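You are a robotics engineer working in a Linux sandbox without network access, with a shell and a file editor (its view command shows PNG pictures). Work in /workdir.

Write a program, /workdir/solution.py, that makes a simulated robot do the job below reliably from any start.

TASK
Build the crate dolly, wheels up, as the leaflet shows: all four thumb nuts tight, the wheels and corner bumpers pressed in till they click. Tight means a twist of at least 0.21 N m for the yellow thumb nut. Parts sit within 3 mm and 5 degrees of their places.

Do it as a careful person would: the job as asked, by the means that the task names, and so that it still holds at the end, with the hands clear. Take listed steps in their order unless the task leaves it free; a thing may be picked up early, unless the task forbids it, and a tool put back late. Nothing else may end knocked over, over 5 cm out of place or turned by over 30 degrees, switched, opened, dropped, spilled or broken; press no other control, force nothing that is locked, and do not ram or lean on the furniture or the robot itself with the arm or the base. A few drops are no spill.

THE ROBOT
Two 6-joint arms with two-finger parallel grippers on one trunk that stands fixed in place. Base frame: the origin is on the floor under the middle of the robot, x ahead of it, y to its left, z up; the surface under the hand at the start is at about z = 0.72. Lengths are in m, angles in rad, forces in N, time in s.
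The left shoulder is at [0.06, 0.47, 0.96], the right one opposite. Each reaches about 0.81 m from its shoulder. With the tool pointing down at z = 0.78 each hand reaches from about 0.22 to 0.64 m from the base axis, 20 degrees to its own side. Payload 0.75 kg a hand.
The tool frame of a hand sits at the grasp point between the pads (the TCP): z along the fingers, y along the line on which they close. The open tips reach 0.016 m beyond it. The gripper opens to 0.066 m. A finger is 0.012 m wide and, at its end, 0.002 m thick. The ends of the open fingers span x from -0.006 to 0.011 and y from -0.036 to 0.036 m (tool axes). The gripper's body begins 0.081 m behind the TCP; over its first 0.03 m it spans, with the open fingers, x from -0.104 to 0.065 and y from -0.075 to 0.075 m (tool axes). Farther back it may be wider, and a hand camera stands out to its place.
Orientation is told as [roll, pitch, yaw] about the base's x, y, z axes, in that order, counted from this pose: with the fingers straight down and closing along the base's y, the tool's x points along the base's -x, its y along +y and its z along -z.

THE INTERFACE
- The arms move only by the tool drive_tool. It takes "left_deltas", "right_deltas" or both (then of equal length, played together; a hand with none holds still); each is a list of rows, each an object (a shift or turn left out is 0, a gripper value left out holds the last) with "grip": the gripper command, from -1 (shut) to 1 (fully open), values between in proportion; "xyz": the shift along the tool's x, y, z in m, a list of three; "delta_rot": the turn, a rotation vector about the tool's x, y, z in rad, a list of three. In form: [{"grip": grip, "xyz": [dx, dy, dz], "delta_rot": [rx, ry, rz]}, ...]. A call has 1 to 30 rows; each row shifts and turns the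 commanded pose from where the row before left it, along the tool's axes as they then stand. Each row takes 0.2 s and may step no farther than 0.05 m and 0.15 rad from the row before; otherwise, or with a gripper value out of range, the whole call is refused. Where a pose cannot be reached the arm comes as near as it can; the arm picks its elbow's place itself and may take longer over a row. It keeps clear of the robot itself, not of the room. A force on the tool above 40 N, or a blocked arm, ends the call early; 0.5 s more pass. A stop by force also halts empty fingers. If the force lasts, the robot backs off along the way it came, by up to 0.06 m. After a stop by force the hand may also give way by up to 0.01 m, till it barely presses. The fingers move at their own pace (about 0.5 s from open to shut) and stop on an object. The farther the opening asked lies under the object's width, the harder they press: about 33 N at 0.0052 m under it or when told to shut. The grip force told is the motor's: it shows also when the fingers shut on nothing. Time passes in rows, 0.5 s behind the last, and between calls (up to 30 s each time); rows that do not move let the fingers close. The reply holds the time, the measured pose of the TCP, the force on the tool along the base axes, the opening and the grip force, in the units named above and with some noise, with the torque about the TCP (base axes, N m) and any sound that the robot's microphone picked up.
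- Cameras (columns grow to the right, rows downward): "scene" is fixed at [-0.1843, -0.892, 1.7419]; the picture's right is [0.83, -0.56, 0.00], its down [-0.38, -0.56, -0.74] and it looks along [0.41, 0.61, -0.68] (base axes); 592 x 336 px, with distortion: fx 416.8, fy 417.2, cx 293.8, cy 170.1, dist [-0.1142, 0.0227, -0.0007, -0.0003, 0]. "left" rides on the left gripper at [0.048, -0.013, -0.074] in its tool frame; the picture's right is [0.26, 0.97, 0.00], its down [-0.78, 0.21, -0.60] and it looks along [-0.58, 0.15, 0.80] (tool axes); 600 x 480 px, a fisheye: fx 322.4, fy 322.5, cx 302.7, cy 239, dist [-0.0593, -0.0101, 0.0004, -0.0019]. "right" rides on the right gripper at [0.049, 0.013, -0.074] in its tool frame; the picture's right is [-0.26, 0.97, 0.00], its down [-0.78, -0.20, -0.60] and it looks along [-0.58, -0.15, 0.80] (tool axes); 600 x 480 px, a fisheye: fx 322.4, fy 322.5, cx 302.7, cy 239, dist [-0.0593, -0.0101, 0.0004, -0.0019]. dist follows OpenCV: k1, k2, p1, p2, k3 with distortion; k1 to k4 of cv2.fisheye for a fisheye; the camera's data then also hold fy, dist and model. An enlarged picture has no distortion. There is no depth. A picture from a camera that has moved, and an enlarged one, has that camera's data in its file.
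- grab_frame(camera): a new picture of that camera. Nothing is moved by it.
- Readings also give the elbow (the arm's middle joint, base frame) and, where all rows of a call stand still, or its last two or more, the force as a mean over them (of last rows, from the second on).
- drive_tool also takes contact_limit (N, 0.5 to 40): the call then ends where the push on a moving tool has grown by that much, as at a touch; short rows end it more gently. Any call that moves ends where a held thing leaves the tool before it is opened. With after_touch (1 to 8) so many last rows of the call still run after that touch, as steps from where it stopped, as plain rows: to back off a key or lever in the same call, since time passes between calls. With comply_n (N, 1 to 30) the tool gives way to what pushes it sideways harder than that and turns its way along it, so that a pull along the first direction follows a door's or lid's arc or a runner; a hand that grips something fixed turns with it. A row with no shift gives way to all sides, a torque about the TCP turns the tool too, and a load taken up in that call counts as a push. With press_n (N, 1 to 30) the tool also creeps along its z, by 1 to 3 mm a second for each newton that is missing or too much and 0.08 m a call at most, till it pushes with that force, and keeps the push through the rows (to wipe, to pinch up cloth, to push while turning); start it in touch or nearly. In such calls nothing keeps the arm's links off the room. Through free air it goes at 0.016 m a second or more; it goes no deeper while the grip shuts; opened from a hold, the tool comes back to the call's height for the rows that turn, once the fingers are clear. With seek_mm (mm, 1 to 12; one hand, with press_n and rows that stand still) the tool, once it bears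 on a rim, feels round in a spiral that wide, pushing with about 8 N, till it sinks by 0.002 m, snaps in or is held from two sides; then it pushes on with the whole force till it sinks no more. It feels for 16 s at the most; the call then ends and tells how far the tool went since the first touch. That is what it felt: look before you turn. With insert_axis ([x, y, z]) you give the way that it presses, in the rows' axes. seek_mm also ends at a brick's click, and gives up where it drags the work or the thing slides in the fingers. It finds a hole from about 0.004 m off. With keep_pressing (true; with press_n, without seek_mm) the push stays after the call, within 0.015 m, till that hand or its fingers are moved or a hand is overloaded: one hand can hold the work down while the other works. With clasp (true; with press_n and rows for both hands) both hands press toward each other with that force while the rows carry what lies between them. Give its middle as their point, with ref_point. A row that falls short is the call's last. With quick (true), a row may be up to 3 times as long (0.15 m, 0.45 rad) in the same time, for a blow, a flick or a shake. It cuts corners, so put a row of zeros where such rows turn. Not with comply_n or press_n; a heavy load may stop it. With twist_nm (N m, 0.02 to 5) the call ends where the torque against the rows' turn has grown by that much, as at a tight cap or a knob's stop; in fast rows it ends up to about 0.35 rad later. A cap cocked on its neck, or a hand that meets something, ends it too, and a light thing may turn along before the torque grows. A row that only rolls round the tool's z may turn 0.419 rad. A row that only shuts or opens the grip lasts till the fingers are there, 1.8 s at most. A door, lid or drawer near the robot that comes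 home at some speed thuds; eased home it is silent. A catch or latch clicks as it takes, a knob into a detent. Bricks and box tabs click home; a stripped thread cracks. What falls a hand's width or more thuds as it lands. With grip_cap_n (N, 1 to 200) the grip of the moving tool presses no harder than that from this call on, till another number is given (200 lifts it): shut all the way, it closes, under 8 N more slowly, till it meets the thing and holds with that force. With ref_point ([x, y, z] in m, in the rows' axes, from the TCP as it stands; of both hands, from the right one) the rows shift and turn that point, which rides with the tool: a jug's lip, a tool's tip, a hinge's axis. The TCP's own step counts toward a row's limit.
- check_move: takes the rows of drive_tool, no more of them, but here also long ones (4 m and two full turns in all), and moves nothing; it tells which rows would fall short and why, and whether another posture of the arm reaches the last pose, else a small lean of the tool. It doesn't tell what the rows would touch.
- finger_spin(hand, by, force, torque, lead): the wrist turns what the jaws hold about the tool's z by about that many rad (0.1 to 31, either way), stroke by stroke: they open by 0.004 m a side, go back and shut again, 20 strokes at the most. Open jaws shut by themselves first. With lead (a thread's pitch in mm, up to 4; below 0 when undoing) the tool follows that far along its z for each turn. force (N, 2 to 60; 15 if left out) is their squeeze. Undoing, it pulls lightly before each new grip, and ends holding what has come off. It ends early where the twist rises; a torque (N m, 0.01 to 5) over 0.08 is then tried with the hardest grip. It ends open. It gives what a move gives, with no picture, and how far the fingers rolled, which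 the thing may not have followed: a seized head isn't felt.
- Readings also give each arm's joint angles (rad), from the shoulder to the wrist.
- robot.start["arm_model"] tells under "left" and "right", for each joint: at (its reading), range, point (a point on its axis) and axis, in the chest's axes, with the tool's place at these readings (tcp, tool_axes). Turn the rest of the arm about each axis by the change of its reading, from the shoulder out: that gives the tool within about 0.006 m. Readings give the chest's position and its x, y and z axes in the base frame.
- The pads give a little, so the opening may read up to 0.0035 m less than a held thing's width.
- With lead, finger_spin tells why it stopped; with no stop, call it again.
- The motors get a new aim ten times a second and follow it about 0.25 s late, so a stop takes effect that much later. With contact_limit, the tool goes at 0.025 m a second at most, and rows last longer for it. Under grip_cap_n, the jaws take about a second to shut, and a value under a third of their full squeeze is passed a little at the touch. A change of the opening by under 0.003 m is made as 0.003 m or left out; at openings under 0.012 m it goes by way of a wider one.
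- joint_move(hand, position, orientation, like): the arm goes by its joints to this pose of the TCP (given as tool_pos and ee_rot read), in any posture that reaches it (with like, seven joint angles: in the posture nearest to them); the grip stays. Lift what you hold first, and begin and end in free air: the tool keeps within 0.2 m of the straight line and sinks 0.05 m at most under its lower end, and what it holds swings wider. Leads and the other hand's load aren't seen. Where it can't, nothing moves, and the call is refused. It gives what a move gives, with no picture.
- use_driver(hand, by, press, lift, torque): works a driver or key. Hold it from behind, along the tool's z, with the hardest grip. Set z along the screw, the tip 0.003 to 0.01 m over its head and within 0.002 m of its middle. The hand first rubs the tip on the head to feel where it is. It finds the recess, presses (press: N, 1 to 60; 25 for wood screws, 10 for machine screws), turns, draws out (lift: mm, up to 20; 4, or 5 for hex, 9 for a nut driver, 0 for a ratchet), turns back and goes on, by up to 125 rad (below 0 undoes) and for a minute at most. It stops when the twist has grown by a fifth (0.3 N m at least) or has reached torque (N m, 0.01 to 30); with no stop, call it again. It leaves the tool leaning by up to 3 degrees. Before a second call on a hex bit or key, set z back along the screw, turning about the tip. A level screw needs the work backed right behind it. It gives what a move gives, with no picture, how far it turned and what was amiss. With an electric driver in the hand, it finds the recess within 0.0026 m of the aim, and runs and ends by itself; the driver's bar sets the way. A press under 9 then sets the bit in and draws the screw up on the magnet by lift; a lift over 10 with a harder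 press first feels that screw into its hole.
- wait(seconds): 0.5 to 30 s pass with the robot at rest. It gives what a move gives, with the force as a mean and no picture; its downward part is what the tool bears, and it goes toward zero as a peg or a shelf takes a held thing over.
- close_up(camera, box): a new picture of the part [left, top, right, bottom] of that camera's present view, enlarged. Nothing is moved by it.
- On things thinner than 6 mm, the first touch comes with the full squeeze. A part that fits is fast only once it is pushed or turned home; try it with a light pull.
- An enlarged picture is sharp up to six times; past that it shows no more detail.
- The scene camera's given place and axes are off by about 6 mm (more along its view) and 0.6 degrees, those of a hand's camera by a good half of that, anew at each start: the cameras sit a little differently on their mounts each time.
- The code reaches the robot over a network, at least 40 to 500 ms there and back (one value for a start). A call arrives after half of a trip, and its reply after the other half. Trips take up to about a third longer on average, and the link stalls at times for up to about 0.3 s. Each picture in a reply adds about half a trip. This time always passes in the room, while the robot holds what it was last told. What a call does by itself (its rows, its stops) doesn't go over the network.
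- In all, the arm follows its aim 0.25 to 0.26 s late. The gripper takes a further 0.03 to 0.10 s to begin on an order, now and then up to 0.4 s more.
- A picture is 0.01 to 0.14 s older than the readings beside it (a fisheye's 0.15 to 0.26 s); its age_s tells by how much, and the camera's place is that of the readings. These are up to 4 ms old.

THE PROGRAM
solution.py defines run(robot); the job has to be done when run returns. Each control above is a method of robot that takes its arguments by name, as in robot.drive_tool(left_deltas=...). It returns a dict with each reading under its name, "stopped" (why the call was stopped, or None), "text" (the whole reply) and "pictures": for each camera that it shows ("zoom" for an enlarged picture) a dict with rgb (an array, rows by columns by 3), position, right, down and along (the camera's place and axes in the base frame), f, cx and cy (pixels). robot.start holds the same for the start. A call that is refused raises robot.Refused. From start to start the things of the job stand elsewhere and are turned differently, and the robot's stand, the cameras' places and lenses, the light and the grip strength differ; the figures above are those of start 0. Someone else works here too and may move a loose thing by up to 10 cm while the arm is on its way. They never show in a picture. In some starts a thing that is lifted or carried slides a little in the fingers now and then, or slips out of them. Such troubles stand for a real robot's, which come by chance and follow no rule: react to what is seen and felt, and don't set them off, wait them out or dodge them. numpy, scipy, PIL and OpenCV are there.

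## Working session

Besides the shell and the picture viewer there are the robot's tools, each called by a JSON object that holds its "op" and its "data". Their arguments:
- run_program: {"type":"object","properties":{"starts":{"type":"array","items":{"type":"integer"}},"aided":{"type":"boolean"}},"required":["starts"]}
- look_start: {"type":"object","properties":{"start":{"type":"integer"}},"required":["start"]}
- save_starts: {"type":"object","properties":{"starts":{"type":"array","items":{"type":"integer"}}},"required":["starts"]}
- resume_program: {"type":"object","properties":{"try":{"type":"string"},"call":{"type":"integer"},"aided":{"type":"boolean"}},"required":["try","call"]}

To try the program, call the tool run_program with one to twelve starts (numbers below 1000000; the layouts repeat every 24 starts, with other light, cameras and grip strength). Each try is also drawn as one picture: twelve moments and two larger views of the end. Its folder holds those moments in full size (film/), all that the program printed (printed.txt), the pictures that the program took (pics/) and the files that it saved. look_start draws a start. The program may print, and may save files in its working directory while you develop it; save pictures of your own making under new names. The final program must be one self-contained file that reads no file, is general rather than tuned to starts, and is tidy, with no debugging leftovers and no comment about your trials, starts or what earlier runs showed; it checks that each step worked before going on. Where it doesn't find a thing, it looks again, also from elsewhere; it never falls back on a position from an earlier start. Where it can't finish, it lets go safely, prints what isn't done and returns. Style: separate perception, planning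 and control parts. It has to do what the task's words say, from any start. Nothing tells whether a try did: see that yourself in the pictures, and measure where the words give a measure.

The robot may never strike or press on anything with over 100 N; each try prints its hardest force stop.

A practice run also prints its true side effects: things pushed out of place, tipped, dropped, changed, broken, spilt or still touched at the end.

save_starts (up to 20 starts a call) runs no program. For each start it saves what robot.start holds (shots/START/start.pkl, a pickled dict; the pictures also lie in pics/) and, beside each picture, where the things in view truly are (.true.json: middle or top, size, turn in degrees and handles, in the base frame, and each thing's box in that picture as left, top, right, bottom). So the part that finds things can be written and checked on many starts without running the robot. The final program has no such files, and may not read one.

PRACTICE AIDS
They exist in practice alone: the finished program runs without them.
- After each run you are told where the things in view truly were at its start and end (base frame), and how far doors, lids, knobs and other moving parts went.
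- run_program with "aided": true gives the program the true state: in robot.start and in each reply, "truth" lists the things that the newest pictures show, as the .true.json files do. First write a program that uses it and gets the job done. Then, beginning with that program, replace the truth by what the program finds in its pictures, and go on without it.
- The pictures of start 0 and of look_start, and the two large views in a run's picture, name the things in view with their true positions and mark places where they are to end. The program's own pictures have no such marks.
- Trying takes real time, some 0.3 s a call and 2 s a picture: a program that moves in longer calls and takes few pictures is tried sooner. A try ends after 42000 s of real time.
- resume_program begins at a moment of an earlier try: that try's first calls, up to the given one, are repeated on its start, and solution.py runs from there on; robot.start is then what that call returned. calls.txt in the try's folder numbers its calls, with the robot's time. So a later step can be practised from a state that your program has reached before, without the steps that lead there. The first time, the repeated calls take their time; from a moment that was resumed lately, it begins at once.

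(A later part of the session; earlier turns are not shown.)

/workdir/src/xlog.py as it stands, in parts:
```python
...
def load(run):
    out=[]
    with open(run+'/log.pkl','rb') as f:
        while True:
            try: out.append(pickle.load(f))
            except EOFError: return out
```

```bash
cd /workdir && cat src/p4_belief.py src/p5_hand.py src/p6_sight.py
```

```text
from p0_base import *
from p2_kin import *
from p1b_kit import *
from p3_view import *
# ======================================================================
# Perception: where the hands, the mat and the deck truly are
# ======================================================================

class Belief:
    """A Kalman filter over the errors of both arms' readings and the poses of the mat and deck.

    An arm's error is an offset of each joint, a give in proportion to its load,
    and a small rest that is forgotten as the joint moves on.
    """

    OFFSET = np.array([15, 15, 25, 25, 30, 25]) * 1e-3
    GIVE = np.array([0, 15, 15, 15, 15, 0]) * 1e-3
    REST = np.array([1.5, 1.5, 2, 2.5, 2.5, 2.5]) * 1e-3
    MEMORY = 0.4

    def __init__(self, chains):
        self.chains = chains
        self.slots = {"left": slice(0, 18), "right": slice(18, 36), "mat": slice(36, 42), "deck": slice(42, 48)}
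        self.errors = {side: np.zeros((3, 6)) for side in chains}
        self.angles = {}
        self.frames = {}
        self.covariance = np.diag(np.r_[np.tile(np.r_[self.OFFSET, self.GIVE, self.REST], 2), np.zeros(12)] ** 2)

    def weights(self, side, q):
        return np.array([np.ones(6), self.chains[side].loads(q), np.ones(6)])

    def error(self, side, q):
        return (self.errors[side] * self.weights(side, q)).sum(0)

    def true_tool(self, side, q):
        return self.chains[side].forward(q + self.error(side, q))

    def reading_for(self, side, tool):
        """The joint readings at which the tool truly has this pose."""
        q = self.chains[side].solve(tool)
        return q - self.error(side, q)

    def follow(self, side, q):
        """Forget the rest of the error as far as the arm has moved."""
        kept = np.exp(-np.linalg.norm(q - self.angles.get(side, q)) / self.MEMORY)
        self.angles[side] = q
        rest = np.arange(48)[self.slots[side]][12:]
        self.errors[side][2] *= kept
        self.covariance[rest] *= kept
        self.covariance[:, rest] *= kept
        self.covariance[rest, rest] += (1 - kept ** 2) * self.REST ** 2

    def place(self, name, frame, spread):
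        slot = self.slots[name]
        self.frames[name] = frame
        self.covariance[slot] = self.covariance[:, slot] = 0
        self.loosen(name, spread)

    def loosen(self, name, spread):
        slot = self.slots[name]
        self.covariance[slot, slot] += np.diag(np.square(spread))

    def rates(self, side, name, pivot):
        """How the thing seems to move about the pivot, to the hand's camera, with each unknown."""
        q = self.angles[side]
        _, points, axes = self.chains[side].links(q)
        joints = np.vstack([np.cross(axes, pivot - points).T, axes.T])
        rates = np.zeros((6, 48))
        rates[:, self.slots[side]] = -np.hstack([joints * w for w in self.weights(side, q)])
        if name:
            own = np.eye(6)
            own[:3, 3:] = np.cross(np.eye(3), pivot - self.frames[name][:3, 3]).T
            rates[:, self.slots[name]] = own
        return rates

    def spread(self, side, name, pivot):
        rates = self.rates(side, name, pivot)
        return rates @ self.covariance @ rates.T + np.diag([0.1 * MM] * 3 + [0.3e-3] * 3) ** 2

    def learn(self, side, name, pivot, fit):
        """Take in a fit that was made with spread() as its prior."""
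        prior = self.spread(side, name, pivot)
        gain = self.covariance @ self.rates(side, name, pivot).T @ np.linalg.inv(prior)
        step = gain @ np.r_[carry(fit.motion, pivot) - pivot, turn_vector(fit.motion)]
        self.covariance -= gain @ (prior - fit.covariance) @ gain.T
        for key in self.errors:
            self.errors[key] += step[self.slots[key]].reshape(3, 6)
        for key in self.frames:
            self.frames[key] = twisted(self.frames[key], step[self.slots[key]])
from p0_base import *
from p2_kin import *
from p1b_kit import *
from p4_belief import *
# ======================================================================
# Control: the arms
# ======================================================================

SIDES = ("left", "right")


class Trouble(Exception):
    """A step did not go as it should."""


def read_pose(reply, side):
    axes = Rotation.from_euler("xyz", reply[side + "_ee_rot"]).as_matrix() @ DOWN
    return pose(reply[side + "_tool_pos"], axes)


def blend(start, end, share):
    return twisted(start, share * twist_between(start, end))


def line(start, end, step, turn_step=0.1):
    """Poses from behind the start up to the end."""
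    twist = twist_between(start, end)
    count = math.ceil(max(np.linalg.norm(twist[:3]) / step, np.linalg.norm(twist[3:]) / turn_step, 1e-6))
    return [twisted(start, twist * (k + 1) / count) for k in range(count)]


class Hand:
    """One arm. Poses are true ones; the commands lead them by the joints' sag and friction."""

    SAG = np.array([[0, -2.5, 0, 0, 1.5, 0], [0, -28, -9, 0, 0, 0]]) * 1e-3
    BAND = np.array([[2, 1.5, 5.5, 2, 2, 1.5], [0, 16.5, 0, 0, 0, 0]]) * 1e-3
    REVERSAL = 1.2e-3

    def __init__(self, rig, side):
        self.rig, self.side = rig, side
        self.chain = rig.belief.chains[side]
        self.command = read_pose(rig.robot.start, side)
        self.way = np.zeros(6)
        self.trim = np.zeros((2, 6))
        self.mount = self.given_mount = None
        self.load = None
        self.read(rig.robot.start)
        self.goal = self.q

    def read(self, reply):
        self.note(read_pose(reply, self.side))
        self.width = reply[self.side + "_width"]
        self.squeeze = reply[self.side + "_finger_force"]
        self.force = np.array(reply[self.side + "_contact_force"])
        self.torque = np.array(reply[self.side + "_torque"])

    def note(self, reading):
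        self.q = self.chain.solve(reading)
        self.rig.belief.follow(self.side, self.q)

    @property
    def tool(self):
        return self.rig.belief.true_tool(self.side, self.q)

    def reading_for(self, tool):
        return self.rig.belief.reading_for(self.side, tool)

    def lead(self, q):
        loads = self.chain.loads(q)
        sag, band = self.SAG[0] + self.SAG[1] * loads, self.BAND[0] + self.BAND[1] * np.abs(loads)
        share = (self.way + 1) / 2
        return sag + band * self.way + (1 - share) * self.trim[0] + share * self.trim[1]

    def aim(self, q):
        """The command that brings the joints from their last goal to these readings."""
        self.way = np.clip(self.way + (q - self.goal) / self.REVERSAL, -1, 1)
        self.goal = q
        return self.chain.forward(q + self.lead(q))

    def aims(self, tools):
        return [self.aim(self.reading_for(tool)) for tool in tools]

    def learn_lag(self):
        """After a move through free air: lead further where a joint fell short, and start from here."""
        short = np.clip(self.goal - self.q, -0.02, 0.02)
        share = (self.way + 1) / 2
        self.trim += short * (0.15 + 0.35 * np.array([1 - share, share]))
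        self.trim = np.clip(self.trim, -0.05, 0.05)
        self.goal = self.q

    def follow(self, tools, still=1, free=True, **options):
        reply = self.rig.drive({self: self.aims(tools)}, still, **options)
        if free:
            self.learn_lag()
        return reply

    def move(self, tool, step=0.02, turn_step=0.1, **options):
        start = self.rig.belief.true_tool(self.side, self.goal)
        return self.follow(line(start, tool, step, turn_step), **options)

    def miss(self, tool, point=(0, 0, 0)):
        """The twist from where the tool is to this pose, taken at a point that rides with the tool."""
        return twist_between(self.tool @ pose(point), tool @ pose(point))

    def settle(self, tool, within=0.7 * MM, turn_within=0.012, tries=5, point=(0, 0, 0), weights=(1, 1, 1)):
        """Correct the pose in free air till it is near enough."""
        for _ in range(tries):
            miss = self.miss(tool, point)
            if np.linalg.norm(miss[:3] * weights) < within and np.linalg.norm(miss[3:]) < turn_within:
                return True
            self.follow([tool])
        return False

    def jump(self, q):
        """Go by the joints to these readings; this also tells the robot its command anew."""
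        command = self.aim(q)
        angles = Rotation.from_matrix(command[:3, :3] @ DOWN).as_euler("xyz")
        reply = self.rig.robot.joint_move(hand=self.side, position=command[:3, 3].tolist(),
                                          orientation=angles.tolist())
        self.command = command
        self.rig.read(reply)
        self.goal = self.q

    def grip(self, width, **options):
        row = {"grip": float(np.clip(2 * width / FULL_WIDTH - 1, -1, 1))}
        return self.rig.read(self.rig.robot.drive_tool(**{self.side + "_deltas": [row]}, **options))


class Rig:
    """The robot with both arms."""

    ROWS = 30

    def __init__(self, robot):
        self.robot = robot
        chest = np.array(robot.start["chest position"])
        self.belief = Belief({side: Chain(chest + robot.start["arm_model"][side]["point"][1]) for side in SIDES})
        self.hands = {side: Hand(self, side) for side in SIDES}

    def read(self, reply):
        for hand in self.hands.values():
            hand.read(reply)
        return reply

    def drive(self, commands, still=1, **options):
        """Take the hands through lists of commanded poses of equal length."""
        rows = {hand: [] for hand in commands}
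        for targets in zip(*commands.values()):
            count = max(len(line(hand.command, target, 0.045, 0.14)) for hand, target in zip(commands, targets))
            for hand, target in zip(commands, targets):
                start = hand.command
                for k in range(count):
                    after = blend(start, target, (k + 1) / count)
                    step = inverse(hand.command) @ after
                    rows[hand].append({"xyz": step[:3, 3].tolist(), "delta_rot": turn_vector(step).tolist()})
                    hand.command = after
        rows = {hand.side + "_deltas": steps + [{}] * still for hand, steps in rows.items()}
        for first in range(0, len(next(iter(rows.values()))), self.ROWS):
            part = {name: steps[first:first + self.ROWS] for name, steps in rows.items()}
            reply = self.read(self.robot.drive_tool(**part, **options))
            if reply["stopped"]:
                break
        return reply
from p0_base import *
from p1b_kit import *
from p3_view import *
from p5_hand import *
# ======================================================================
# Perception: looking with the hands
# ======================================================================

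class Sight:
    def __init__(self, rig):
        self.rig, self.belief = rig, rig.belief
        self.fitted = []
        for side, hand in rig.hands.items():
            view = View(rig.robot.start["pictures"][side])
            hand.given_mount = hand.mount = inverse(read_pose(rig.robot.start, side)) @ view.frame

    def take(self, hand, picture):
        view = View(picture)
        if view.model:
            hand.note(view.frame @ inverse(hand.given_mount))
        view.in_tool = hand.mount @ inverse(hand.given_mount) @ inverse(hand.chain.forward(hand.q)) @ view.frame
        self.place(hand, view)
        return view

    def place(self, hand, view):
        tool = hand.tool
        view.frame = tool @ view.in_tool
        view.blockers = finger_bodies(tool, hand.width, 2.5 * MM)

    def look(self, hand):
        return self.take(hand, self.rig.robot.grab_frame(camera=hand.side)["pictures"][hand.side])

    def calibrate(self, hand, views):
        """Find how the camera sits on its mount from where it shows the fingers."""
        for view in views:
            view.frame, view.blockers = hand.given_mount, []
        fit = fit_bodies(views, finger_bodies(np.eye(4), hand.width, -0.3 * MM), hand.given_mount[:3, 3],
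                         np.r_[[3 * MM] * 3, [0.004] * 3])
        hand.mount = inverse(fit.motion) @ hand.given_mount
        return fit

    def anchor(self, hand, view, name, others=()):
        """Fit the mat or the deck, and learn from it where it and the hand are."""
        pivot = hand.tool[:3, 3]
        spread = np.linalg.cholesky(self.belief.spread(hand.side, name, pivot))
        fit = fit_bodies([view], [Body(SHAPES[name], self.belief.frames[name])], pivot, spread, others)
        if fit.count > 30 and fit.support > 0.3:
            self.belief.learn(hand.side, name, pivot, fit)
            self.place(hand, view)
        return fit
```

```bash
cd /workdir && cat src/devx.py src/devarm.py src/xlog.py src/dev.py tmp/mont.py tmp/truth.py && cat solution.py
```

```text
"""helpers for experiments"""
import sys,time,pickle,json,glob,os
from p6_sight import *
from devarm import tool,which
from xlog import Logged
from dev import overlay
cv2.setNumThreads(1)
np.set_printoptions(precision=1,suppress=True,linewidth=220)
OFF={0:(0,0),2:(0,0),9:(0,0),11:(0,0),17:(0,0),1:(0,-.05),4:(0,.05),20:(0,.05),13:(0,-.1),3:(.05,.05),7:(.05,.05),12:(.05,.05),15:(.05,.05),16:(.05,.05),21:(.05,0),23:(.05,0),8:(.05,-.05),22:(.05,-.05),6:(.05,-.1),5:(.1,.05),14:(.1,.05),18:(.1,.1),19:(.1,-.05),10:(.1,-.1)}
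class X:
    def __init__(s,robot,state=None):
        s.raw=robot; s.robot=Logged(robot); s.f=open('x.txt','a'); s.n=0
        if state:
            d=pickle.load(open(state,'rb')); s.__dict__.update(d); s.rig.robot=s.robot; s.robot._n=d['calls']; s.rig.read(robot.start) if 'left_tool_pos' in robot.start else None
            return
        s.st=which(robot); s.rig=Rig(s.robot); s.sight=Sight(s.rig); s.B=s.rig.belief; o=OFF[s.st]; s.off=np.array([*o,0]); s.on=[]; s.v={}
        s.B.place('deck',pose((.481+o[0],-.03+o[1],.742)),[.005,.005,.0003,.001,.001,.01])
        s.B.place('mat',pose((.4415+o[0],-.03+o[1],.726)),[.005,.005,.0003,.0005,.0005,.01])
        s.L=s.rig.hands['left']; s.R=s.rig.hands['right']
    def save(s,name):
        r=s.rig.robot; s.rig.robot=None
        d={k:v for k,v in s.__dict__.items() if k not in('raw','robot','f')}; d['calls']=s.robot._n
        pickle.dump(d,open(name+'.pkl','wb')); s.rig.robot=r; s.p('SAVED',name,'call',s.robot._n)
    def p(s,*a): print(s.robot._n,*a,file=s.f,flush=True)
    def show(s,view,bodies,tag='',others=()):
        s.n+=1; cv2.imwrite(f'o{s.n:03d}_{tag}.jpg',overlay(view,bodies,others,scale=1.5))
    def installed(s,margin=2*MM): return [Body(SHAPES[k],s.B.frames['deck']@F,margin) for k,F in s.on]
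    def held(s,h,margin=2*MM): return [Body(SHAPES[h.load[0]],h.tool@h.load[1],margin)] if h.load else []
    def look(s,h,mat=True,deck=True,others=()):
        v=s.sight.look(h); t='look'
        for name in ['deck']*deck+['mat']*mat:
            o=s.installed()+s.held(h)+list(others)+([Body(SHAPES['deck'],s.B.frames['deck'],3*MM)] if name=='mat' else [])
            pv=h.tool[:3,3]; f=s.sight.anchor(h,v,name,o); t+=f" | {name} {f.support:.2f} n{f.count} {np.r_[carry(f.motion,pv)-pv,turn_vector(f.motion)]*1000}"
        s.p(t); return v
    def prepare(s,h):
        sg=1 if h.side=='left' else -1
        vs=[View(s.raw.start['pictures'][h.side])]
        s.travel(h,tool(s.off*(.5,1,0)+(.38,sg*.2-.03,.92),0)); vs.append(s.sight.look(h))
        f=s.sight.calibrate(h,vs); s.p('cal',h.side,round(f.support,2),f.motion[:3,3]*1000)
        s.look(h)
        for yaw in (-60,60):
            s.travel(h,tool(s.off*(.5,1,0)+(.40,sg*.17-.03,.86),yaw-sg*20)); s.look(h)
    def travel(s,h,T,z=None):
        "up, across by joints, down"
        A=h.tool; pts=[]
        if z:
            if A[2,3]<z-0.005: pts+=[h.reading_for(t) for t in line(A,shifted(A,EZ*(z-A[2,3])),.02)]
        q0=pts[-1] if pts else h.q
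        top=shifted(T,EZ*max(0,z-T[2,3])) if z else T
        q1=h.reading_for(top); n=math.ceil(max(np.abs(q1-q0).max()/.1,np.linalg.norm(top[:3,3]-A[:3,3])/.03,1))
        pts+=[q0+(q1-q0)*(k+1)/n for k in range(n)]
        if z and T[2,3]<z: pts+=[h.reading_for(t) for t in line(top,T,.02)]
        assert all(h.chain.allows(q) for q in pts),('limits',q1)
        r=s.rig.drive({h:[h.aim(q) for q in pts]},2); h.learn_lag(); s.p('travel miss',h.miss(T)*1000,'stretch %.3f'%h.chain.stretch(T),r['stopped'] or '')
    def locate(s,h,v,kind,F,spread=(4*MM,4*MM,1*MM,.01,.01,.05),others=()):
        f=fit_bodies([v],[Body(SHAPES[kind],F)],F[:3,3],np.array(spread),others)
        G=f.motion@F; s.p('locate',kind,'%.2f n%d'%(f.support,f.count),twist_between(F,G)*1000,'at',G[:3,3]*1000); s.show(v,[Body(SHAPES[kind],G)],kind,others); return G
    def inhand(s,h,v,spread=(1.5*MM,1.5*MM,1.5*MM,.02,.02,.02)):
        k,G=h.load; F=h.tool@G
        f=fit_bodies([v],[Body(SHAPES[k],F)],h.tool[:3,3],np.array(spread))
        h.load=(k,inverse(h.tool)@f.motion@F); s.p('inhand',k,'%.2f n%d'%(f.support,f.count),twist_between(F,f.motion@F)*1000)
    def settle(s,h,T,tag='',**k):
        t='settle '+tag
        for i in range(k.pop('tries',5)):
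            m=h.miss(T); t+=' %s'%(m[:3]*1000)
            if h.settle(T,tries=1,**k): break
        s.p(t,'final',h.miss(T)*1000)
    def state(s,h,tag='',ref=None):
        P=h.tool@h.load[1] if h.load else h.tool
        s.p(tag,'rel' if ref is not None else 'at',twist_between(ref,P)*1000 if ref is not None else P[:3,3]*1000,'F',h.force,'Mz %.2f'%h.torque[2],'w %.1f sq %.0f'%(h.width*1000,h.squeeze),'cmd-read',(h.command[:3,3]-h.chain.forward(h.q)[:3,3])*1000)
    def extra(s,r):
        t=[l for l in r['text'].split('\n') if not l.startswith(('left','right','chest','time','truth'))]
        if t or r['stopped']: s.p('   TEXT',r['stopped'],' | '.join(t)[:500])
    def truth(s,kind,near):
        sys.path.insert(0,'/workdir/tmp'); from truth import truth
        t=min([t for t in truth(s.st) if kind in t['name']],key=lambda t:np.linalg.norm(np.array(t['centre'][:2])-near))
        c=np.array(t['centre']); R=about_z((t['yaw']+180)*DEG)
        if kind=='fork': return pose(c+R[:,1]*.0285-EZ*.021,R)
        if kind=='nut': return pose(c-EZ*.008)
        if kind=='bumper': return pose(c-EZ*.0105)
        if kind=='brace': return pose(c-EZ*.004)
        if kind=='wheel': return pose(c,about_z(90*DEG)@Z_TO_X) if t['size'][2]>.045 else pose(c)
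    def pick(s,h,kind,F,G,opening,high=.05):
        s.travel(h,shifted(F@G,EZ*high),z=.85); v=s.look(h); F=s.locate(h,v,kind,F,(4*MM,4*MM,1*MM,.01,.01,.05 if kind in('fork','brace','wheel') else 1e-3))
        h.grip(opening)
        h.move(shifted(F@G,EZ*.022),step=.01); s.settle(h,shifted(F@G,EZ*.022),within=1*MM); v=s.look(h); F=s.locate(h,v,kind,F,(1.5*MM,1.5*MM,MM,.005,.005,.01 if kind in('fork','brace','wheel') else 1e-3))
        h.move(F@G,step=.004); s.settle(h,F@G,within=1*MM)
        h.grip(0); s.state(h,'gripped'); h.load=(kind,inverse(h.tool)@F)
        h.move(shifted(h.tool,EZ*.06),step=.008); s.state(h,'lifted')
        v=s.look(h); s.inhand(h,v); s.show(v,s.held(h,-.3*MM),'held')
    def goal(s,h,S,z,d=(0,0)): return s.B.frames['deck']@pose((*d,z))@S@inverse(h.load[1])
    def over(s,h,S,z):
        s.travel(h,s.goal(h,S,z+.015),z=.85); s.B.covariance+=np.diag(np.r_[np.tile([0]*12+[.003]*6,2),[0]*12])**2; v=s.look(h); s.inhand(h,v)
        h.move(s.goal(h,S,z+.003),step=.005); s.settle(h,s.goal(h,S,z+.003),within=1.5*MM); v=s.look(h); s.inhand(h,v,(.5*MM,)*3+(.01,)*3); s.show(v,s.held(h,-.3*MM)+[Body(SHAPES['deck'],s.B.frames['deck'])],'over',s.installed(0))
        s.settle(h,s.goal(h,S,z+.002),within=.6*MM,turn_within=.008,weights=(1,1,.3),tries=6)
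    def down(s,h,S,zs,stop=.009,tag='down'):
        for z in zs:
            r=h.move(s.goal(h,S,z*MM),step=.002,free=False); s.state(h,tag+' %.0f'%z,s.B.frames['deck']@S); s.extra(r)
            if r['stopped'] or (inverse(s.B.frames['deck'])@h.tool@h.load[1])[2,3]-S[2,3]>z*MM+stop: break
    def release(s,h,S,opening):
        k=h.load[0]; h.follow([h.tool],free=False); h.grip(opening); h.load=None; s.on.append((k,S))
        h.move(shifted(h.tool,EZ*.04),step=.005); s.B.loosen('deck',[MM,MM,0,0,0,.005]); s.check(h,k,S)
    def check(s,h,k,S,dz=2*MM):
        v=s.look(h); F=s.B.frames['deck']@S; G=s.locate(h,v,k,F,(MM,MM,dz,.01,.01,.01),others=[Body(SHAPES[a],s.B.frames['deck']@b,0) for a,b in s.on if b is not S]); return G
def grasp(yaw,tip,pitch=0):
    G=tool((0,0,0),yaw,pitch); G[:3,3]=np.array(tip)-G[:3,0]*TIP_MIDDLE-G[:3,2]*TIP; return G
from p0_base import *
from p2_kin import *
CH={'left':Chain((0.06,0.47,0.96)),'right':Chain((0.06,-0.47,0.96))}
def toolpose(r,h): return pose(r[h+'_tool_pos'],Rotation.from_euler('xyz',r[h+'_ee_rot']).as_matrix()@DOWN)
def tool(p,yaw=0,pitch=0,roll=0):
    "pitch>0: fingers point away from the camera side"
    return pose(p,about_z(yaw*DEG)@about_y(-pitch*DEG)@turn(EX*roll*DEG)@DOWN)
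def euler(T): return Rotation.from_matrix(T[:3,:3]@DOWN).as_euler('xyz').tolist()
def row(A,B,**k):
    D=inverse(A)@B
    return dict(xyz=D[:3,3].tolist(),delta_rot=turn_vector(D).tolist(),**k)
class Raw:
    def __init__(s,robot): s.r=robot; s.cmd={}; s.log=[]
    def jm(s,h,T):
        r=s.r.joint_move(hand=h,position=T[:3,3].tolist(),orientation=euler(T)); s.cmd[h]=T; s.last=r; s.note(r); return r
    def note(s,r): s.log.append(({h:T.copy() for h,T in s.cmd.items()},{k:v for k,v in r.items() if k not in('pictures','text','truth')}))
    def go(s,goals,step=0.03,rstep=0.12,still=0,joint=False,**kw):
        n=1
        for h,T in goals.items():
            t=twist_between(s.cmd[h],T); n=max(n,math.ceil(np.linalg.norm(t[:3])/step),math.ceil(np.linalg.norm(t[3:])/rstep))
        rows={}
        for h,T in goals.items():
            t=twist_between(s.cmd[h],T); P=[twisted(s.cmd[h],t*k/n) for k in range(n+1)]
            rows[h+'_deltas']=[row(a,b) for a,b in zip(P,P[1:])]+[{}]*still; s.cmd[h]=T
        for k in range(0,n+still,30):
            r=s.r.drive_tool(**{a:b[k:k+30] for a,b in rows.items()},**kw)
        s.last=r; s.note(r); return r
    def grip(s,**g):
        r=s.r.drive_tool(**{h+'_deltas':[{'grip':v}] for h,v in g.items()}); s.last=r; s.note(r); return r
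def which(robot):
    import pickle
    for s in range(24):
        d=pickle.load(open(f'/workdir/shots/{s}/start.pkl','rb'))
        if d['left_tool_pos']==robot.start['left_tool_pos'] and d['right_tool_pos']==robot.start['right_tool_pos'] and d['left_torque']==robot.start['left_torque']: return s
"""development logger: wraps the robot, keeps every call and reply in log.pkl"""
import pickle, time
class Logged:
    def __init__(s, robot):
        s._r=robot; s.start=robot.start; s.Refused=robot.Refused; s._f=open('log.pkl','wb'); s._n=0; s._t=time.time(); s._dump('start',{},robot.start)
    def _dump(s,name,kw,r):
        r={k:v for k,v in r.items()}
        r['pictures']={c:{a:b for a,b in p.items() if a!='rgb'} for c,p in r.get('pictures',{}).items()}
        pickle.dump((s._n,name,kw,r,time.time()-s._t),s._f); s._f.flush()
    def __getattr__(s,name):
        f=getattr(s._r,name)
        def call(**kw):
            r=f(**kw); s._n+=1; s._dump(name,kw,r); return r
        return call
def load(run):
    out=[]
    with open(run+'/log.pkl','rb') as f:
        while True:
            try: out.append(pickle.load(f))
            except EOFError: return out
import json,glob,cv2,numpy as np,sys
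from p0_base import *
from p1_shape import *
from p3_view import *
def rundir(r): return sorted(glob.glob(f'/workdir/runs/{r}*'))[0]
def picture(r,n,cam='*'):
    f=glob.glob(f'{rundir(r)}/pics/{n:03d}_{cam}.png')[0]
    p=json.load(open(f[:-4]+'.json')); p['rgb']=cv2.imread(f)[:,:,::-1].copy(); return p
def overlay(view,bodies,others=(),scale=1.0,box=None,gamma=0.75,spacing=3):
    im=(255*(view.rgb[:,:,::-1]/255.)**gamma).astype(np.uint8)
    x0,y0=(box[0],box[1]) if box else (0,0)
    if box: im=im[box[1]:box[3],box[0]:box[2]]
    im=cv2.resize(im,None,fx=scale,fy=scale,interpolation=cv2.INTER_CUBIC)
    if bodies:
        o=Outline(view,bodies,others,spacing=spacing)
        if len(o):
            off,st=o.edges_found(3); w=(st/(1+(off/1.05)**2)**2).max(1)
            for p,ww in zip(o.pixels,w):
                q=((p-(x0,y0)+0.5)*scale-0.5)*16
                cv2.circle(im,(int(q[0]),int(q[1])),12,(0,255,0) if ww>0.3 else (0,0,255),-1,cv2.LINE_AA,4)
    return im
sys.path.insert(0,'/workdir/tmp')
from mont import montage
import sys,cv2,glob,numpy as np,os
def montage(fs,out,cols=4,size=400,labels=None):
    ims=[]
    for k,f in enumerate(fs):
        i=cv2.imread(f) if isinstance(f,str) else f
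        s=size/max(i.shape[:2]); i=cv2.resize(i,None,fx=s,fy=s,interpolation=cv2.INTER_AREA if s<1 else cv2.INTER_CUBIC)
        o=np.zeros((size,size,3),np.uint8); o[:i.shape[0],:i.shape[1]]=i[:size,:size]
        lab=labels[k] if labels else (os.path.basename(f)[:-4] if isinstance(f,str) else str(k))
        cv2.putText(o,lab,(3,14),0,0.5,(0,255,0),1); ims.append(o)
    while len(ims)%cols: ims.append(np.zeros_like(ims[0]))
    cv2.imwrite(out,np.vstack([np.hstack(ims[i:i+cols]) for i in range(0,len(ims),cols)]))
if __name__=='__main__':
    run=glob.glob(f'/workdir/runs/{sys.argv[1]}*')[0]
    ns=[]
    for a in sys.argv[4:]:
        ns+= list(range(int(a.split('-')[0]),int(a.split('-')[1])+1)) if '-' in a else [int(a)]
    fs=[f for n in ns for f in sorted(glob.glob(f'{run}/pics/{n:03d}_*.png'))]
    montage(fs,'/workdir/tmp/a.png',int(sys.argv[2]),int(sys.argv[3]))
import json,glob,pickle
def truth(s):
    T={}
    for f in glob.glob(f'/workdir/shots/{s}/pics/*.true.json'):
        for t in json.load(open(f))['things']:
            T[(t['name'],tuple(t['centre']))]=t
    return [T[k] for k in sorted(T)]
if __name__=='__main__':
    names=set()
    for s in range(24):
        T=truth(s)
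        print('---',s,len(T))
        for n in sorted({t['name'] for t in T}):
            names.add(n)
            print('  ',n[:14],' | '.join('%d,%d,%d y%d%s'%(t['centre'][0]*1000+.5,round(t['centre'][1]*1000),round(t['centre'][2]*1000),t['yaw'],' T%d'%t['tilt'] if t['tilt'] else '') for t in T if t['name']==n))
    print(names)
import sys; sys.path.insert(0,'/workdir/src')
from devx import *
def deck_pose(x,cx,cy,ang):
    M=x.B.frames['mat']; rear=np.array([.125,0,-.016])
    return M@pose((cx+.125,cy,0),about_y(ang))@pose(-rear)
def drag(x,cx,cy):
    H={x.L:1,x.R:-1}; G={h:grasp(0,(-PEG_X,s*PEG_Y,.002),8) for h,s in H.items()}
    for h in H:
        h.grip(.03); x.travel(h,shifted(x.B.frames['deck']@G[h],EZ*.04),z=.85); x.look(h)
        h.move(shifted(x.B.frames['deck']@G[h],EZ*.016),step=.008); x.look(h); x.settle(h,shifted(x.B.frames['deck']@G[h],EZ*.016),within=1.2*MM)
        h.move(x.B.frames['deck']@G[h],step=.004); x.settle(h,x.B.frames['deck']@G[h],within=1*MM)
    x.rig.read(x.robot.drive_tool(left_deltas=[{'grip':-1}],right_deltas=[{'grip':-1}]))
    D=x.B.frames['deck']; G={h:inverse(D)@h.tool for h in H}
    for h in H: x.state(h,'peg')
    def to(E,tag,step):
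        nonlocal D
        P=line(D,E,step,.012); r=x.rig.drive({h:h.aims([p@G[h] for p in P]) for h in H},1); D=E; x.extra(r)
        for h in H: x.p(tag,h.side,h.miss(E@G[h])*1000,h.force,'w %.1f'%(h.width*1000))
    c=(inverse(x.B.frames['mat'])@D)[:3,3]
    to(deck_pose(x,c[0],c[1],.11),'lift',.004)
    to(deck_pose(x,cx,cy,.11),'drag',.006)
    ang=0 if cx-.125>-.112 else .010/(cx+.125+.1145)
    to(deck_pose(x,cx,cy,ang-.005),'down',.004)
    x.rig.read(x.robot.drive_tool(left_deltas=[{'grip':-.2}],right_deltas=[{'grip':-.2}]))
    x.rig.drive({h:h.aims(line(h.tool,shifted(h.tool,EZ*.06),.01)[:6]) for h in H},1)
    x.B.place('deck',deck_pose(x,cx,cy,ang),[.003,.003,.002,.005,.02,.01])
    for h in H: h.grip(.066); v=x.look(h); x.show(v,[Body(SHAPES['deck'],x.B.frames['deck'])],'deck',x.installed(0)); x.p('DECK',twist_between(deck_pose(x,cx,cy,ang),x.B.frames['deck'])*1000,'ang',ang)
    x.robot.grab_frame(camera='scene')
def run(robot):
    x=X(robot); y0=x.off[1]-.03
    x.travel(x.L,tool((.3,.45,.95),0)); x.prepare(x.R); x.travel(x.R,tool((.3,-.45,.95),0)); x.prepare(x.L)
    a,b=(x.R,x.L) if y0<0 else (x.L,x.R); t=0 if x.off[0]<.01 else 15
    for h,S in ((a,pose((-ROW,0,0))),(b,pose((-.012,.06 if b is x.L else -.06,.004)))):
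        sg=1 if h is x.L else -1; o=x.L if h is x.R else x.R
        x.travel(o,tool((.3,-sg*.45,.95),0),z=.9)
        x.pick(h,'brace',x.truth('brace',(.35,y0+sg*.17)),grasp(-90*sg,(0,sg*.025,.0015),t if h is a else t*2),.056)
        if h is a: x.over(h,S,.026); x.down(h,S,(22,16,10,4,-3))
        else: x.over(h,S,.01); x.down(h,S,(4,-3))
        x.release(h,S,.05)
    for h,sg in ((x.L,1),(x.R,-1)):
        h.grip(.066); x.travel(h,tool(x.off+(.29,-.03+sg*.17,.82),0),z=.86); x.look(h); x.travel(h,tool(x.off+(.31,-.03+sg*.14,.81),-sg*60)); x.look(h); x.travel(h,tool(x.off+(.32,-.03+sg*.25,.86),0))
    x.save('braces')
    drag(x,-.09,0); x.save('up')
    for h in (x.L,x.R): pass
    x.travel(x.L,tool(x.off+(.25,.26,.79),-90,30),z=.86); v=x.look(x.L); x.show(v,[Body(SHAPES['deck'],x.B.frames['deck'])],'side',x.installed(0))
    drag(x,-.06,-.08)
    drag(x,.04,0)
```

View /workdir/start0/pics/000_scene.png

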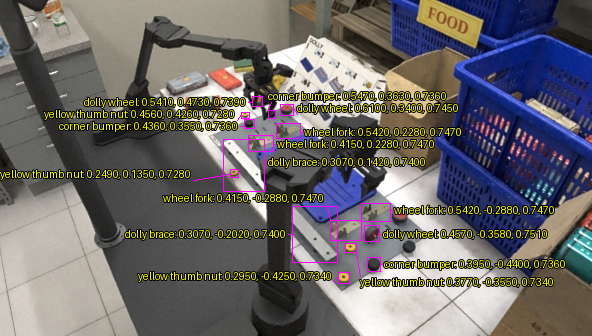

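```bash
cd /workdir && cat src/devfit.py src/devparts.py; ls shots/0 shots/0/pics; ls runs/016_start0 | head -50; ls runs/016_start0/pics | wc -l; du -sh runs; df -h . | tail -1
```

```text
"""development only: bundle fit of shape parameters and poses"""
from dev import *
import copy
class Memo:
    def __init__(s): s.rec=[]; s.i=0; s.replay=False
    def cls(s,solids):
        memo=s
        class S(Shape):
            def counts(self,lengths):
                if memo.replay: memo.i+=1; return memo.rec[memo.i-1]
                c=Shape.counts(self,lengths); memo.rec.append(c); return c
            def loft(self,*a,**k):
                if memo.replay: k['solid']=False
                return Shape.loft(self,*a,**k)
        return S
def bundle(builders,G,free,obs,widths=(4,3,2,1.5,1,1),sig=3*MM,verbose=True):
    """builders: name->f(G,S). obs: list of dict(views=[..], parts=[(name,frame)], others=[Body], pivot, spread(6)); each obs has own rigid motion 'M'"""
    G=dict(G); G0=dict(G)
    for o in obs: o.setdefault('M',np.eye(4))
    for width in widths:
        shapes={}; dsh={}
        for nm,b in builders.items():
            m=Memo(); shapes[nm]=b(G,m.cls(True)); m.replay=True; d=[]
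            for k in free:
                m.i=0; g=dict(G); g[k]+=1e-5; d.append((b(g,m.cls(False)).edges[:,:3]-shapes[nm].edges[:,:3])/1e-5)
            dsh[nm]=np.stack(d,-1)
        from scipy.spatial import cKDTree
        trees={nm:cKDTree(s.edges[:,:3]) for nm,s in shapes.items()}
        rows=[];offs=[];sts=[]; n=len(free)+6*len(obs); own=[]
        for j,o in enumerate(obs):
            bodies=[Body(shapes[nm],o['M']@F) for nm,F in o['parts']]; o['bodies']=bodies
            for v in o['views']:
                for (nm,F),b in zip(o['parts'],bodies):
                    ol=Outline(v,[b],[x for x in bodies if x is not b]+list(o.get('others',[])),spacing=3)
                    if not len(ol): continue
                    fl=np.einsum('ni,nij->nj',ol.normals,ol.flow(o['pivot']))
                    idx=trees[nm].query(carry(inverse(b.frame),ol.points))[1]
                    R=np.zeros((len(ol),n)); R[:,:len(free)]=np.einsum('ni,nik->nk',fl[:,:3]@b.frame[:3,:3],dsh[nm][idx]); R[:,len(free)+6*j:len(free)+6*j+6]=fl
                    a,s=ol.edges_found(int(2.5*width)+1); rows.append(R); offs.append(a); sts.append(s*(1 if v.model is None else 0.7)); own+= [j]*len(ol)
        R=np.vstack(rows);A=np.vstack(offs);S=np.vstack(sts); own=np.array(own)
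        pri=np.r_[[1/sig**2]*len(free),np.concatenate([1/np.array(o['spread'])**2 for o in obs])]
        cur=np.r_[[G[k]-G0[k] for k in free],np.concatenate([np.r_[carry(o['M'],o['pivot'])-o['pivot'],turn_vector(o['M'])] for o in obs])]
        step=np.zeros(n); ar=np.arange(len(R))
        for sc in np.geomspace(width,max(.5*width,.6),6):
            mi=A-(R@step)[:,None]; W=S/(1+(mi/(1.5*sc))**2)**2; b=W.argmax(1); w=W[ar,b]; m=mi[ar,b]
            Wr=R*w[:,None]/(1.5*sc)**2; H=np.diag(pri)+Wr.T@R
            step+=np.linalg.solve(H,Wr.T@m-pri*(cur+step))
        for i,k in enumerate(free): G[k]+=step[i]
        for j,o in enumerate(obs):
            o['M']=twisted(np.eye(4),step[len(free)+6*j:len(free)+6*j+6],o['pivot'])@o['M']; o['support']=w[own==j].mean() if (own==j).any() else 0
    sd=np.sqrt(np.diag(np.linalg.inv(H)))
    if verbose:
        print(' '.join('%s=%.2f(%.2f)'%(k,G[k]/MM,sd[i]/MM) for i,k in enumerate(free))); print('support',' '.join('%.2f'%o['support'] for o in obs[-16:]), 'rms',np.sqrt((w*m*m).sum()/w.sum()))
    shapes={nm:b(G,Shape) for nm,b in builders.items()}
    for o in obs: o['bodies']=[Body(shapes[nm],o['M']@F) for nm,F in o['parts']]
    return G
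DOWN=np.diag([-1.,1,-1])
def toolpose(r,h): return pose(r[h+'_tool_pos'],Rotation.from_euler('xyz',r[h+'_ee_rot']).as_matrix()@DOWN)
def mount(h):
    s=1 if h=='left' else -1
    A=np.array([[0.256*s,0.9667,0],[-0.7762,0.2052*s,-0.5962],[-0.5763,0.153*s,0.8028]]).T
    return pose((0.049,-0.0128*s,-0.074),Rotation.from_matrix(A).as_matrix())
from devfit import *
def finger(sg):
    s=Shape()
    def ring(x0,x1,y,t,z):
        r=np.array([(x0,y,z),(x1,y,z),(x1,t,z),(x0,t,z)])*MM
        return r if sg>0 else (r*(1,-1,1))[::-1]
    s.loft([ring(-18,20.2,4.8,23.3,-35),ring(0.2,10,-0.1,1.8,15.7)],())
    s.edges=s.edges[s.edges[:,2]>-0.0349]
    s.solids.append(Solid([ring(-18,20.2,4.8,23.3,-35),ring(-29,24,7,34,-64)]))
    s.solids.append(Solid([ring(15,22,4.5,27,-38),ring(15,29,6,34,-48),ring(15,29,7,34,-64)]))
    return s
FP,FM=finger(1),finger(-1)
def hand(T,w,margin=1.2*MM): return [Body(FP,T@pose((0,w/2,0)),margin),Body(FM,T@pose((0,-w/2,0)),margin)]
def deck(g,S=Shape):
    s=S(); F=pose((g['X'],g['Y'],g['Z']))
    hx,hy,r,c,t=g['hx'],g['hy'],g['r'],g['c'],g['t']
    s.loft([rounded_rectangle(hx,hy,r,-t),rounded_rectangle(hx,hy,r,-c),rounded_rectangle(hx-c,hy-c,r-c,0)],(0,))
    for x in (-g['ribx'],0,g['ribx']): s.box((x-g['ribw'],-g['ribl'],0),(x+g['ribw'],g['ribl'],g['ribh']))
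    for sx in (-1,1):
        for sy in (-1,1):
            for nm in ('stud','pin','peg'):
                R,h,ch=g[nm+'r'],g[nm+'h'],g[nm+'c']
                s.lathe([(R,0),(R,h-ch),(R-ch,h)],(2,),pose((sx*g['pegx' if nm=='peg' else 'row'],sy*g[nm+'y'],0)))
    s.edges[:,:3]+=F[:3,3]
    for so in s.solids: so.planes[:,3]-=so.planes[:,:3]@F[:3,3]; so.centre=so.centre+F[:3,3]
    return s
def brace(g,S=Shape):
    s=S(); s.box((-.02,-.155,-.004),(.02,.155,.004))
    for y in (-g['piny'],-g['study'],g['study'],g['piny']): s.mark(g['bhole'],pose((0,y,.004)))
    return s
def mat(g,S=Shape):
    s=S(); s.box((g['mx0'],g['my0'],.720),(g['mx1'],g['my1'],.726)); return s
G={k:v*MM for k,v in dict(X=477,Y=-30,Z=744,hx=125,hy=200,r=16,c=1.5,t=12,ribx=24,ribw=1.5,ribl=178,ribh=3,row=67,studr=4,studh=28,studc=1,study=72,pinr=4,pinh=12,pinc=1,piny=136,pegr=6,pegh=14,pegc=1,pegx=111,pegy=187,bhole=4.5,mx0=268,mx1=605,my0=-450,my1=390).items()}
def station(run,ns,h,w=.0659,cal=None):
    vs=[View(picture(run,n)) for n in ns]
    T=vs[0].frame@inverse(mount(h))
    if cal is None: cal=fit_bodies(vs[:2],hand(T,w,-.3*MM),vs[0].eye,np.array([.003]*3+[.004]*3)).motion
    for v in vs: v.blockers=hand(cal@T,w)
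    return vs
def upright_x(x): return pose((x,0,0),np.array([[0,0,1.],[1,0,0],[0,1,0]]))
def fork(g,S=Shape):
    s=S(); w,t=g['fw'],g['ft']
    s.box((-w,-g['ftail'],0),(w,g['fhead'],t))
    for y in (0,-g['fpitch']): s.mark(g['fhole'],pose((0,y,t)))
    half=[(g['fb'],t),(g['fa'],g['fh']),(g['fl'],g['fh']),(g['fs'],g['flz']),(g['fs'],g['fsz'])]
    out=half+[(-y,z) for y,z in half[::-1]]
    for x in (-w,w-g['fc']):
        s.prism(out,0,g['fc'],upright_x(x),solid=False)
        for part in ([half[0],half[1],half[2],(g['fs'],g['fsz'])],[half[0],half[4],(-half[4][0],half[4][1]),(-half[0][0],t)]):
            for sg in (1,-1):
                s.solids.append(Solid([(xx,sg*y,z) for y,z in part for xx in (x,x+g['fc'])]))
    return s
def wheel(g,S=Shape):
    s=S(); R,h,c=g['wr'],g['wh'],g['wc']
    q=[(R-c,h),(R-c*.5,h-c*.134),(R-c*.134,h-c*.5),(R,h-c)]
    s.lathe([(r,-z) for r,z in q]+q[::-1],())
    s.lathe([(g['wb'],-g['wbh']),(g['wb'],g['wbh'])],(0,1))
    a,l,k=g['wa'],g['wl'],g['wk']
    s.lathe([(a-k,-l),(a,k-l),(a,l-k),(a-k,l)],(0,3))
    s.mark(g['wred'],pose((0,0,h))); s.mark(g['wred'],pose((0,0,-h),DOWN))
    return s
def nut(g,S=Shape):
    s=S(); R,h,c=g['nr'],g['nh'],g['nc']
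    s.lathe([(R,0),(R,h-c),(R-c,h)],(0,2)); s.mark(g['nhole'],pose((0,0,h))); return s
def bumper(g,S=Shape):
    s=S(); R,h,c,d=g['ur'],g['uh'],g['uc'],g['ud']
    s.lathe([(R,0),(R,h-d),(R-c,h)],(0,2)); return s
P={k:v*MM for k,v in dict(fw=16.5,ft=3,ftail=76,fhead=21,fpitch=63,fhole=4.3,fb=21,fa=13.5,fh=42,fl=7,fs=4.5,flz=38,fsz=28,fc=2.5,wr=25,wh=10,wc=3,wb=8,wbh=12,wa=3.5,wl=19,wk=1,wred=18,nr=15,nh=16,nc=1,nhole=4.3,ur=18,uh=21,uc=3,ud=3).items()}
shots/0:
pics
start.pkl

shots/0/pics:
000_left.json
000_left.png
000_left.true.json
000_right.json
000_right.png
000_right.true.json
000_scene.json
000_scene.png
000_scene.true.json
braces.pkl
calls.txt
film
film.png
log.pkl
o001_brace.jpg
o002_brace.jpg
o003_held.jpg
o004_over.jpg
o005_brace.jpg
o006_brace.jpg
o007_brace.jpg
o008_held.jpg
o009_over.jpg
o010_brace.jpg
o011_deck.jpg
o012_deck.jpg
o013_side.jpg
o014_deck.jpg
o015_deck.jpg
o016_deck.jpg
o017_deck.jpg
pics
printed.txt
solution.py
up.pkl
x.txt
98
356M	runs
/dev/vda        252G  1.9G   80G   3% /
```

```bash
cd /workdir && cat runs/016_start0/calls.txt | head -5; ls runs/016_start0/pics | tr '\n' ' ' | sed 's/[0-9_a-z]*\.json //g'; python3 tmp/truth.py | head -60; ls runs; python3 -c "
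import pickle
d=pickle.load(open('shots/0/start.pkl','rb')); print(d.keys()); print({k:(v if k!='rgb' else v.shape) for k,v in d['pictures']['scene'].items()})"
```

```text
1 3.6 s drive_tool
2 5.5 s drive_tool
3 5.6 s grab_frame
4 6.2 s grab_frame
5 9.2 s drive_tool
000_left.png 000_right.png 000_scene.png 004_right.png 005_right.png 007_right.png 010_right.png 014_left.png 015_left.png 017_left.png 020_left.png 024_right.png 030_right.png 035_right.png 037_right.png 043_right.png 062_right.png 067_left.png 073_left.png 080_left.png 083_left.png 091_left.png 104_left.png 108_left.png 110_left.png 115_right.png 117_right.png 122_left.png 124_left.png 129_right.png 131_right.png 143_left.png 145_right.png 146_scene.png 149_left.png 154_left.png 157_left.png 164_right.png 166_right.png 180_left.png 182_right.png 183_scene.png 186_left.png 188_left.png 193_right.png 196_right.png 206_left.png 208_right.png 209_scene.png --- 0 16
   corner bumper 395,-440,736 y124 | 436,355,736 y-78 | 547,363,736 y-90
   dolly brace 307,-202,740 y-90 | 307,142,740 y-90
   dolly wheel 457,-358,751 y-90 | 541,473,739 y72 T90 | 610,340,745 y-20 T90
   wheel fork 415,-288,747 y-90 | 415,228,747 y-90 | 542,-288,747 y-90 | 542,228,747 y-90
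   yellow thumb n 249,135,728 y79 | 295,-425,734 y109 | 377,-355,734 y-90 | 456,426,728 y94
--- 1 16
   corner bumper 337,352,734 y-52 T12 | 547,313,736 y-90 | 603,-524,730 y-42
   dolly brace 307,-252,740 y-90 | 307,92,740 y-90
   dolly wheel 457,-408,751 y-90 | 570,423,739 y91 T90 | 606,255,745 y-88 T90
   wheel fork 415,-338,747 y-90 | 416,178,747 y-90 | 542,-338,747 y-90 | 543,178,747 y-90
   yellow thumb n 318,298,734 y89 | 377,-405,734 y-90 | 401,243,734 y26 | 545,-529,728 y175
--- 2 16
   corner bumper 295,389,736 y38 | 457,-485,730 y-59 | 547,363,736 y-90
   dolly brace 307,-202,740 y-90 | 307,142,740 y-90
   dolly wheel 457,-358,751 y-90 | 487,439,739 y-55 T90 | 547,298,751 y-90
   wheel fork 399,307,747 y176 | 415,-288,747 y-90 | 542,-288,747 y-90 | 542,228,747 y-90
   yellow thumb n 377,-420,734 y-90 | 377,-355,734 y-90 | 452,280,734 y-9 | 471,346,734 y111
--- 3 16
   corner bumper 413,-392,736 y-114 | 467,498,730 y-68 | 597,413,736 y-90
   dolly brace 357,-152,740 y-90 | 357,192,740 y-90
   dolly wheel 464,417,745 y83 T90 | 507,-308,751 y-90 | 595,358,745 y167 T90
   wheel fork 465,-238,747 y-90 | 465,320,747 y17 | 593,278,747 y-90 | 632,-248,747 y-80
   yellow thumb n 427,-305,734 y-90 | 523,428,734 y78 | 548,519,728 y76 | 671,-387,731 y-89 T33
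--- 4 16
   corner bumper 436,-422,730 y65 | 503,506,730 y13 | 607,405,736 y-158
   dolly brace 307,-152,740 y-90 | 307,192,740 y-90
   dolly wheel 282,436,745 y131 T90 | 429,-304,745 y-79 T90 | 505,391,745 y116 T90
   wheel fork 415,-238,747 y-90 | 424,295,747 y12 | 542,-238,747 y-90 | 543,278,747 y-90
   yellow thumb n 333,521,728 y113 | 354,450,728 y78 T3 | 377,-305,734 y-90 | 515,-337,734 y171
--- 5 16
   corner bumper 500,408,736 y-1 | 674,414,736 y-180 | 729,-433,730 y81
   dolly brace 407,-152,740 y-90 | 407,192,740 y-90
   dolly wheel 486,464,739 y5 T90 | 557,-308,751 y-90 | 691,340,745 y10 T90
   wheel fork 515,-238,747 y-90 | 516,278,747 y-90 | 642,-238,747 y-90 | 643,278,747 y-90
   yellow thumb n 388,487,728 y-164 | 391,-382,734 y-8 | 499,-313,734 y-145 | 634,494,728 y96
--- 6 16
   corner bumper 535,343,730 y-173 | 620,267,736 y-64 | 651,-532,736 y112
   dolly brace 357,-302,740 y-90 | 357,42,740 y-90
   dolly wheel 507,-458,751 y-90 | 597,198,751 y-90 | 697,-463,739 y-11 T90
   wheel fork 466,128,747 y-90 | 474,-401,747 y88 | 592,-388,747 y-90 | 593,128,747 y-90
   yellow thumb n 301,106,728 y-121 | 369,256,734 y127 | 427,-455,734 y-90 | 515,-579,728 y-114
--- 7 16
   corner bumper 336,-375,736 y3 | 451,286,736 y-113 | 664,332,736 y86
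   dolly brace 357,-152,740 y-90 | 357,192,740 y-90
   dolly wheel 434,364,745 y-110 T90 | 507,-308,751 y-90 | 597,348,751 y-90
   wheel fork 470,-222,747 y-104 | 478,486,741 y-87 | 592,-238,747 y-90 | 637,258,747 y-90
   yellow thumb n 293,80,728 y54 | 296,211,728 y114 | 416,-395,734 y46 | 427,-305,734 y-90
--- 8 16
   corner bumper 539,-507,735 y172 T15 | 574,412,730 y60 | 597,313,736 y-90
   dolly brace 357,-252,740 y-90 | 357,92,740 y-90
   dolly wheel 507,-408,751 y-90 | 510,305,745 y-168 T90 | 656,273,745 y71 T90
   wheel fork 465,-338,747 y-90 | 465,178,747 y-90 | 601,-339,747 y84 | 604,180,747 y81
   yellow thumb n 336,-508,731 y143 T35 | 403,305,734 y-116 | 427,-405,734 y-90 | 646,397,728 y-13
--- 9 16
   corner bumper 251,202,730 y154 | 323,-482,730 y171 | 524,368,736 y135
   dolly brace 307,-202,740 y-90 | 307,142,740 y-90
   dolly wheel 403,434,739 y92 T90 | 457,-358,751 y-90 | 504,290,745 y20 T90
   wheel fork 416,228,747 y-90 | 439,-271,747 y84 | 543,228,747 y-90 | 557,-275,747 y77
   yellow thumb n 273,431,728 y-73 | 368,352,734 y-64 | 373,-336,734 y96 | 584,-412,734 y-97
002_start1
004_start0
005_start0
006_start0
007_start0
008_start0
009_start0
009_start10
009_start22
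009_start5
010_start0
010_start1
010_start2
010_start3
011_start0
011_start2
011_start20
011_start9
012_start0
012_start11
012_start2
012_start9
013_start0
014_start0
015_start0
016_start0
016_start14
016_start19
dict_keys(['stopped', 'text', 'time', 'left_tool_pos', 'left_ee_rot', 'left_contact_force', 'left_torque', 'left_width', 'left_finger_force', 'left_joint angles', 'left_elbow', 'right_tool_pos', 'right_ee_rot', 'right_contact_force', 'right_torque', 'right_width', 'right_finger_force', 'right_joint angles', 'right_elbow', 'chest position', 'chest axes', 'pictures', 'arm_model'])
{'position': array([-0.1843, -0.892 ,  1.7419]), 'right': array([ 0.8278, -0.5611,  0.    ]), 'down': array([-0.3792, -0.5595, -0.737 ]), 'along': array([ 0.4135,  0.6101, -0.6759]), 'f': 416.8, 'cx': 293.8, 'cy': 170.1, 'fy': 417.2, 'dist': array([-0.1142,  0.0227, -0.0007, -0.0003,  0.    ]), 'model': 'radial', 'age_s': 0.043, 'rgb': (336, 592, 3)}Exception ignored on flushing sys.stdout:
BrokenPipeError: [Errno 32] Broken pipe
```

```bash
cd /workdir && ls runs/009_start5/pics | grep png | tr '\n' ' '; python3 tmp/mont.py 009_start5 4 480 1-12
```

```text
000_left.png 000_right.png 000_scene.png 004_left.png 005_right.png 008_left.png 009_right.png 011_left.png 012_right.png 014_left.png 015_right.png 018_left.png 019_right.png 021_left.png 022_right.png 024_left.png 025_right.png 028_left.png 029_right.png 031_left.png 032_right.png 034_left.png 035_right.png 038_left.png 039_right.png 041_left.png 042_right.png 045_left.png 046_right.png 048_left.png 049_right.png 052_left.png 053_right.png 055_left.png 056_right.png 
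```

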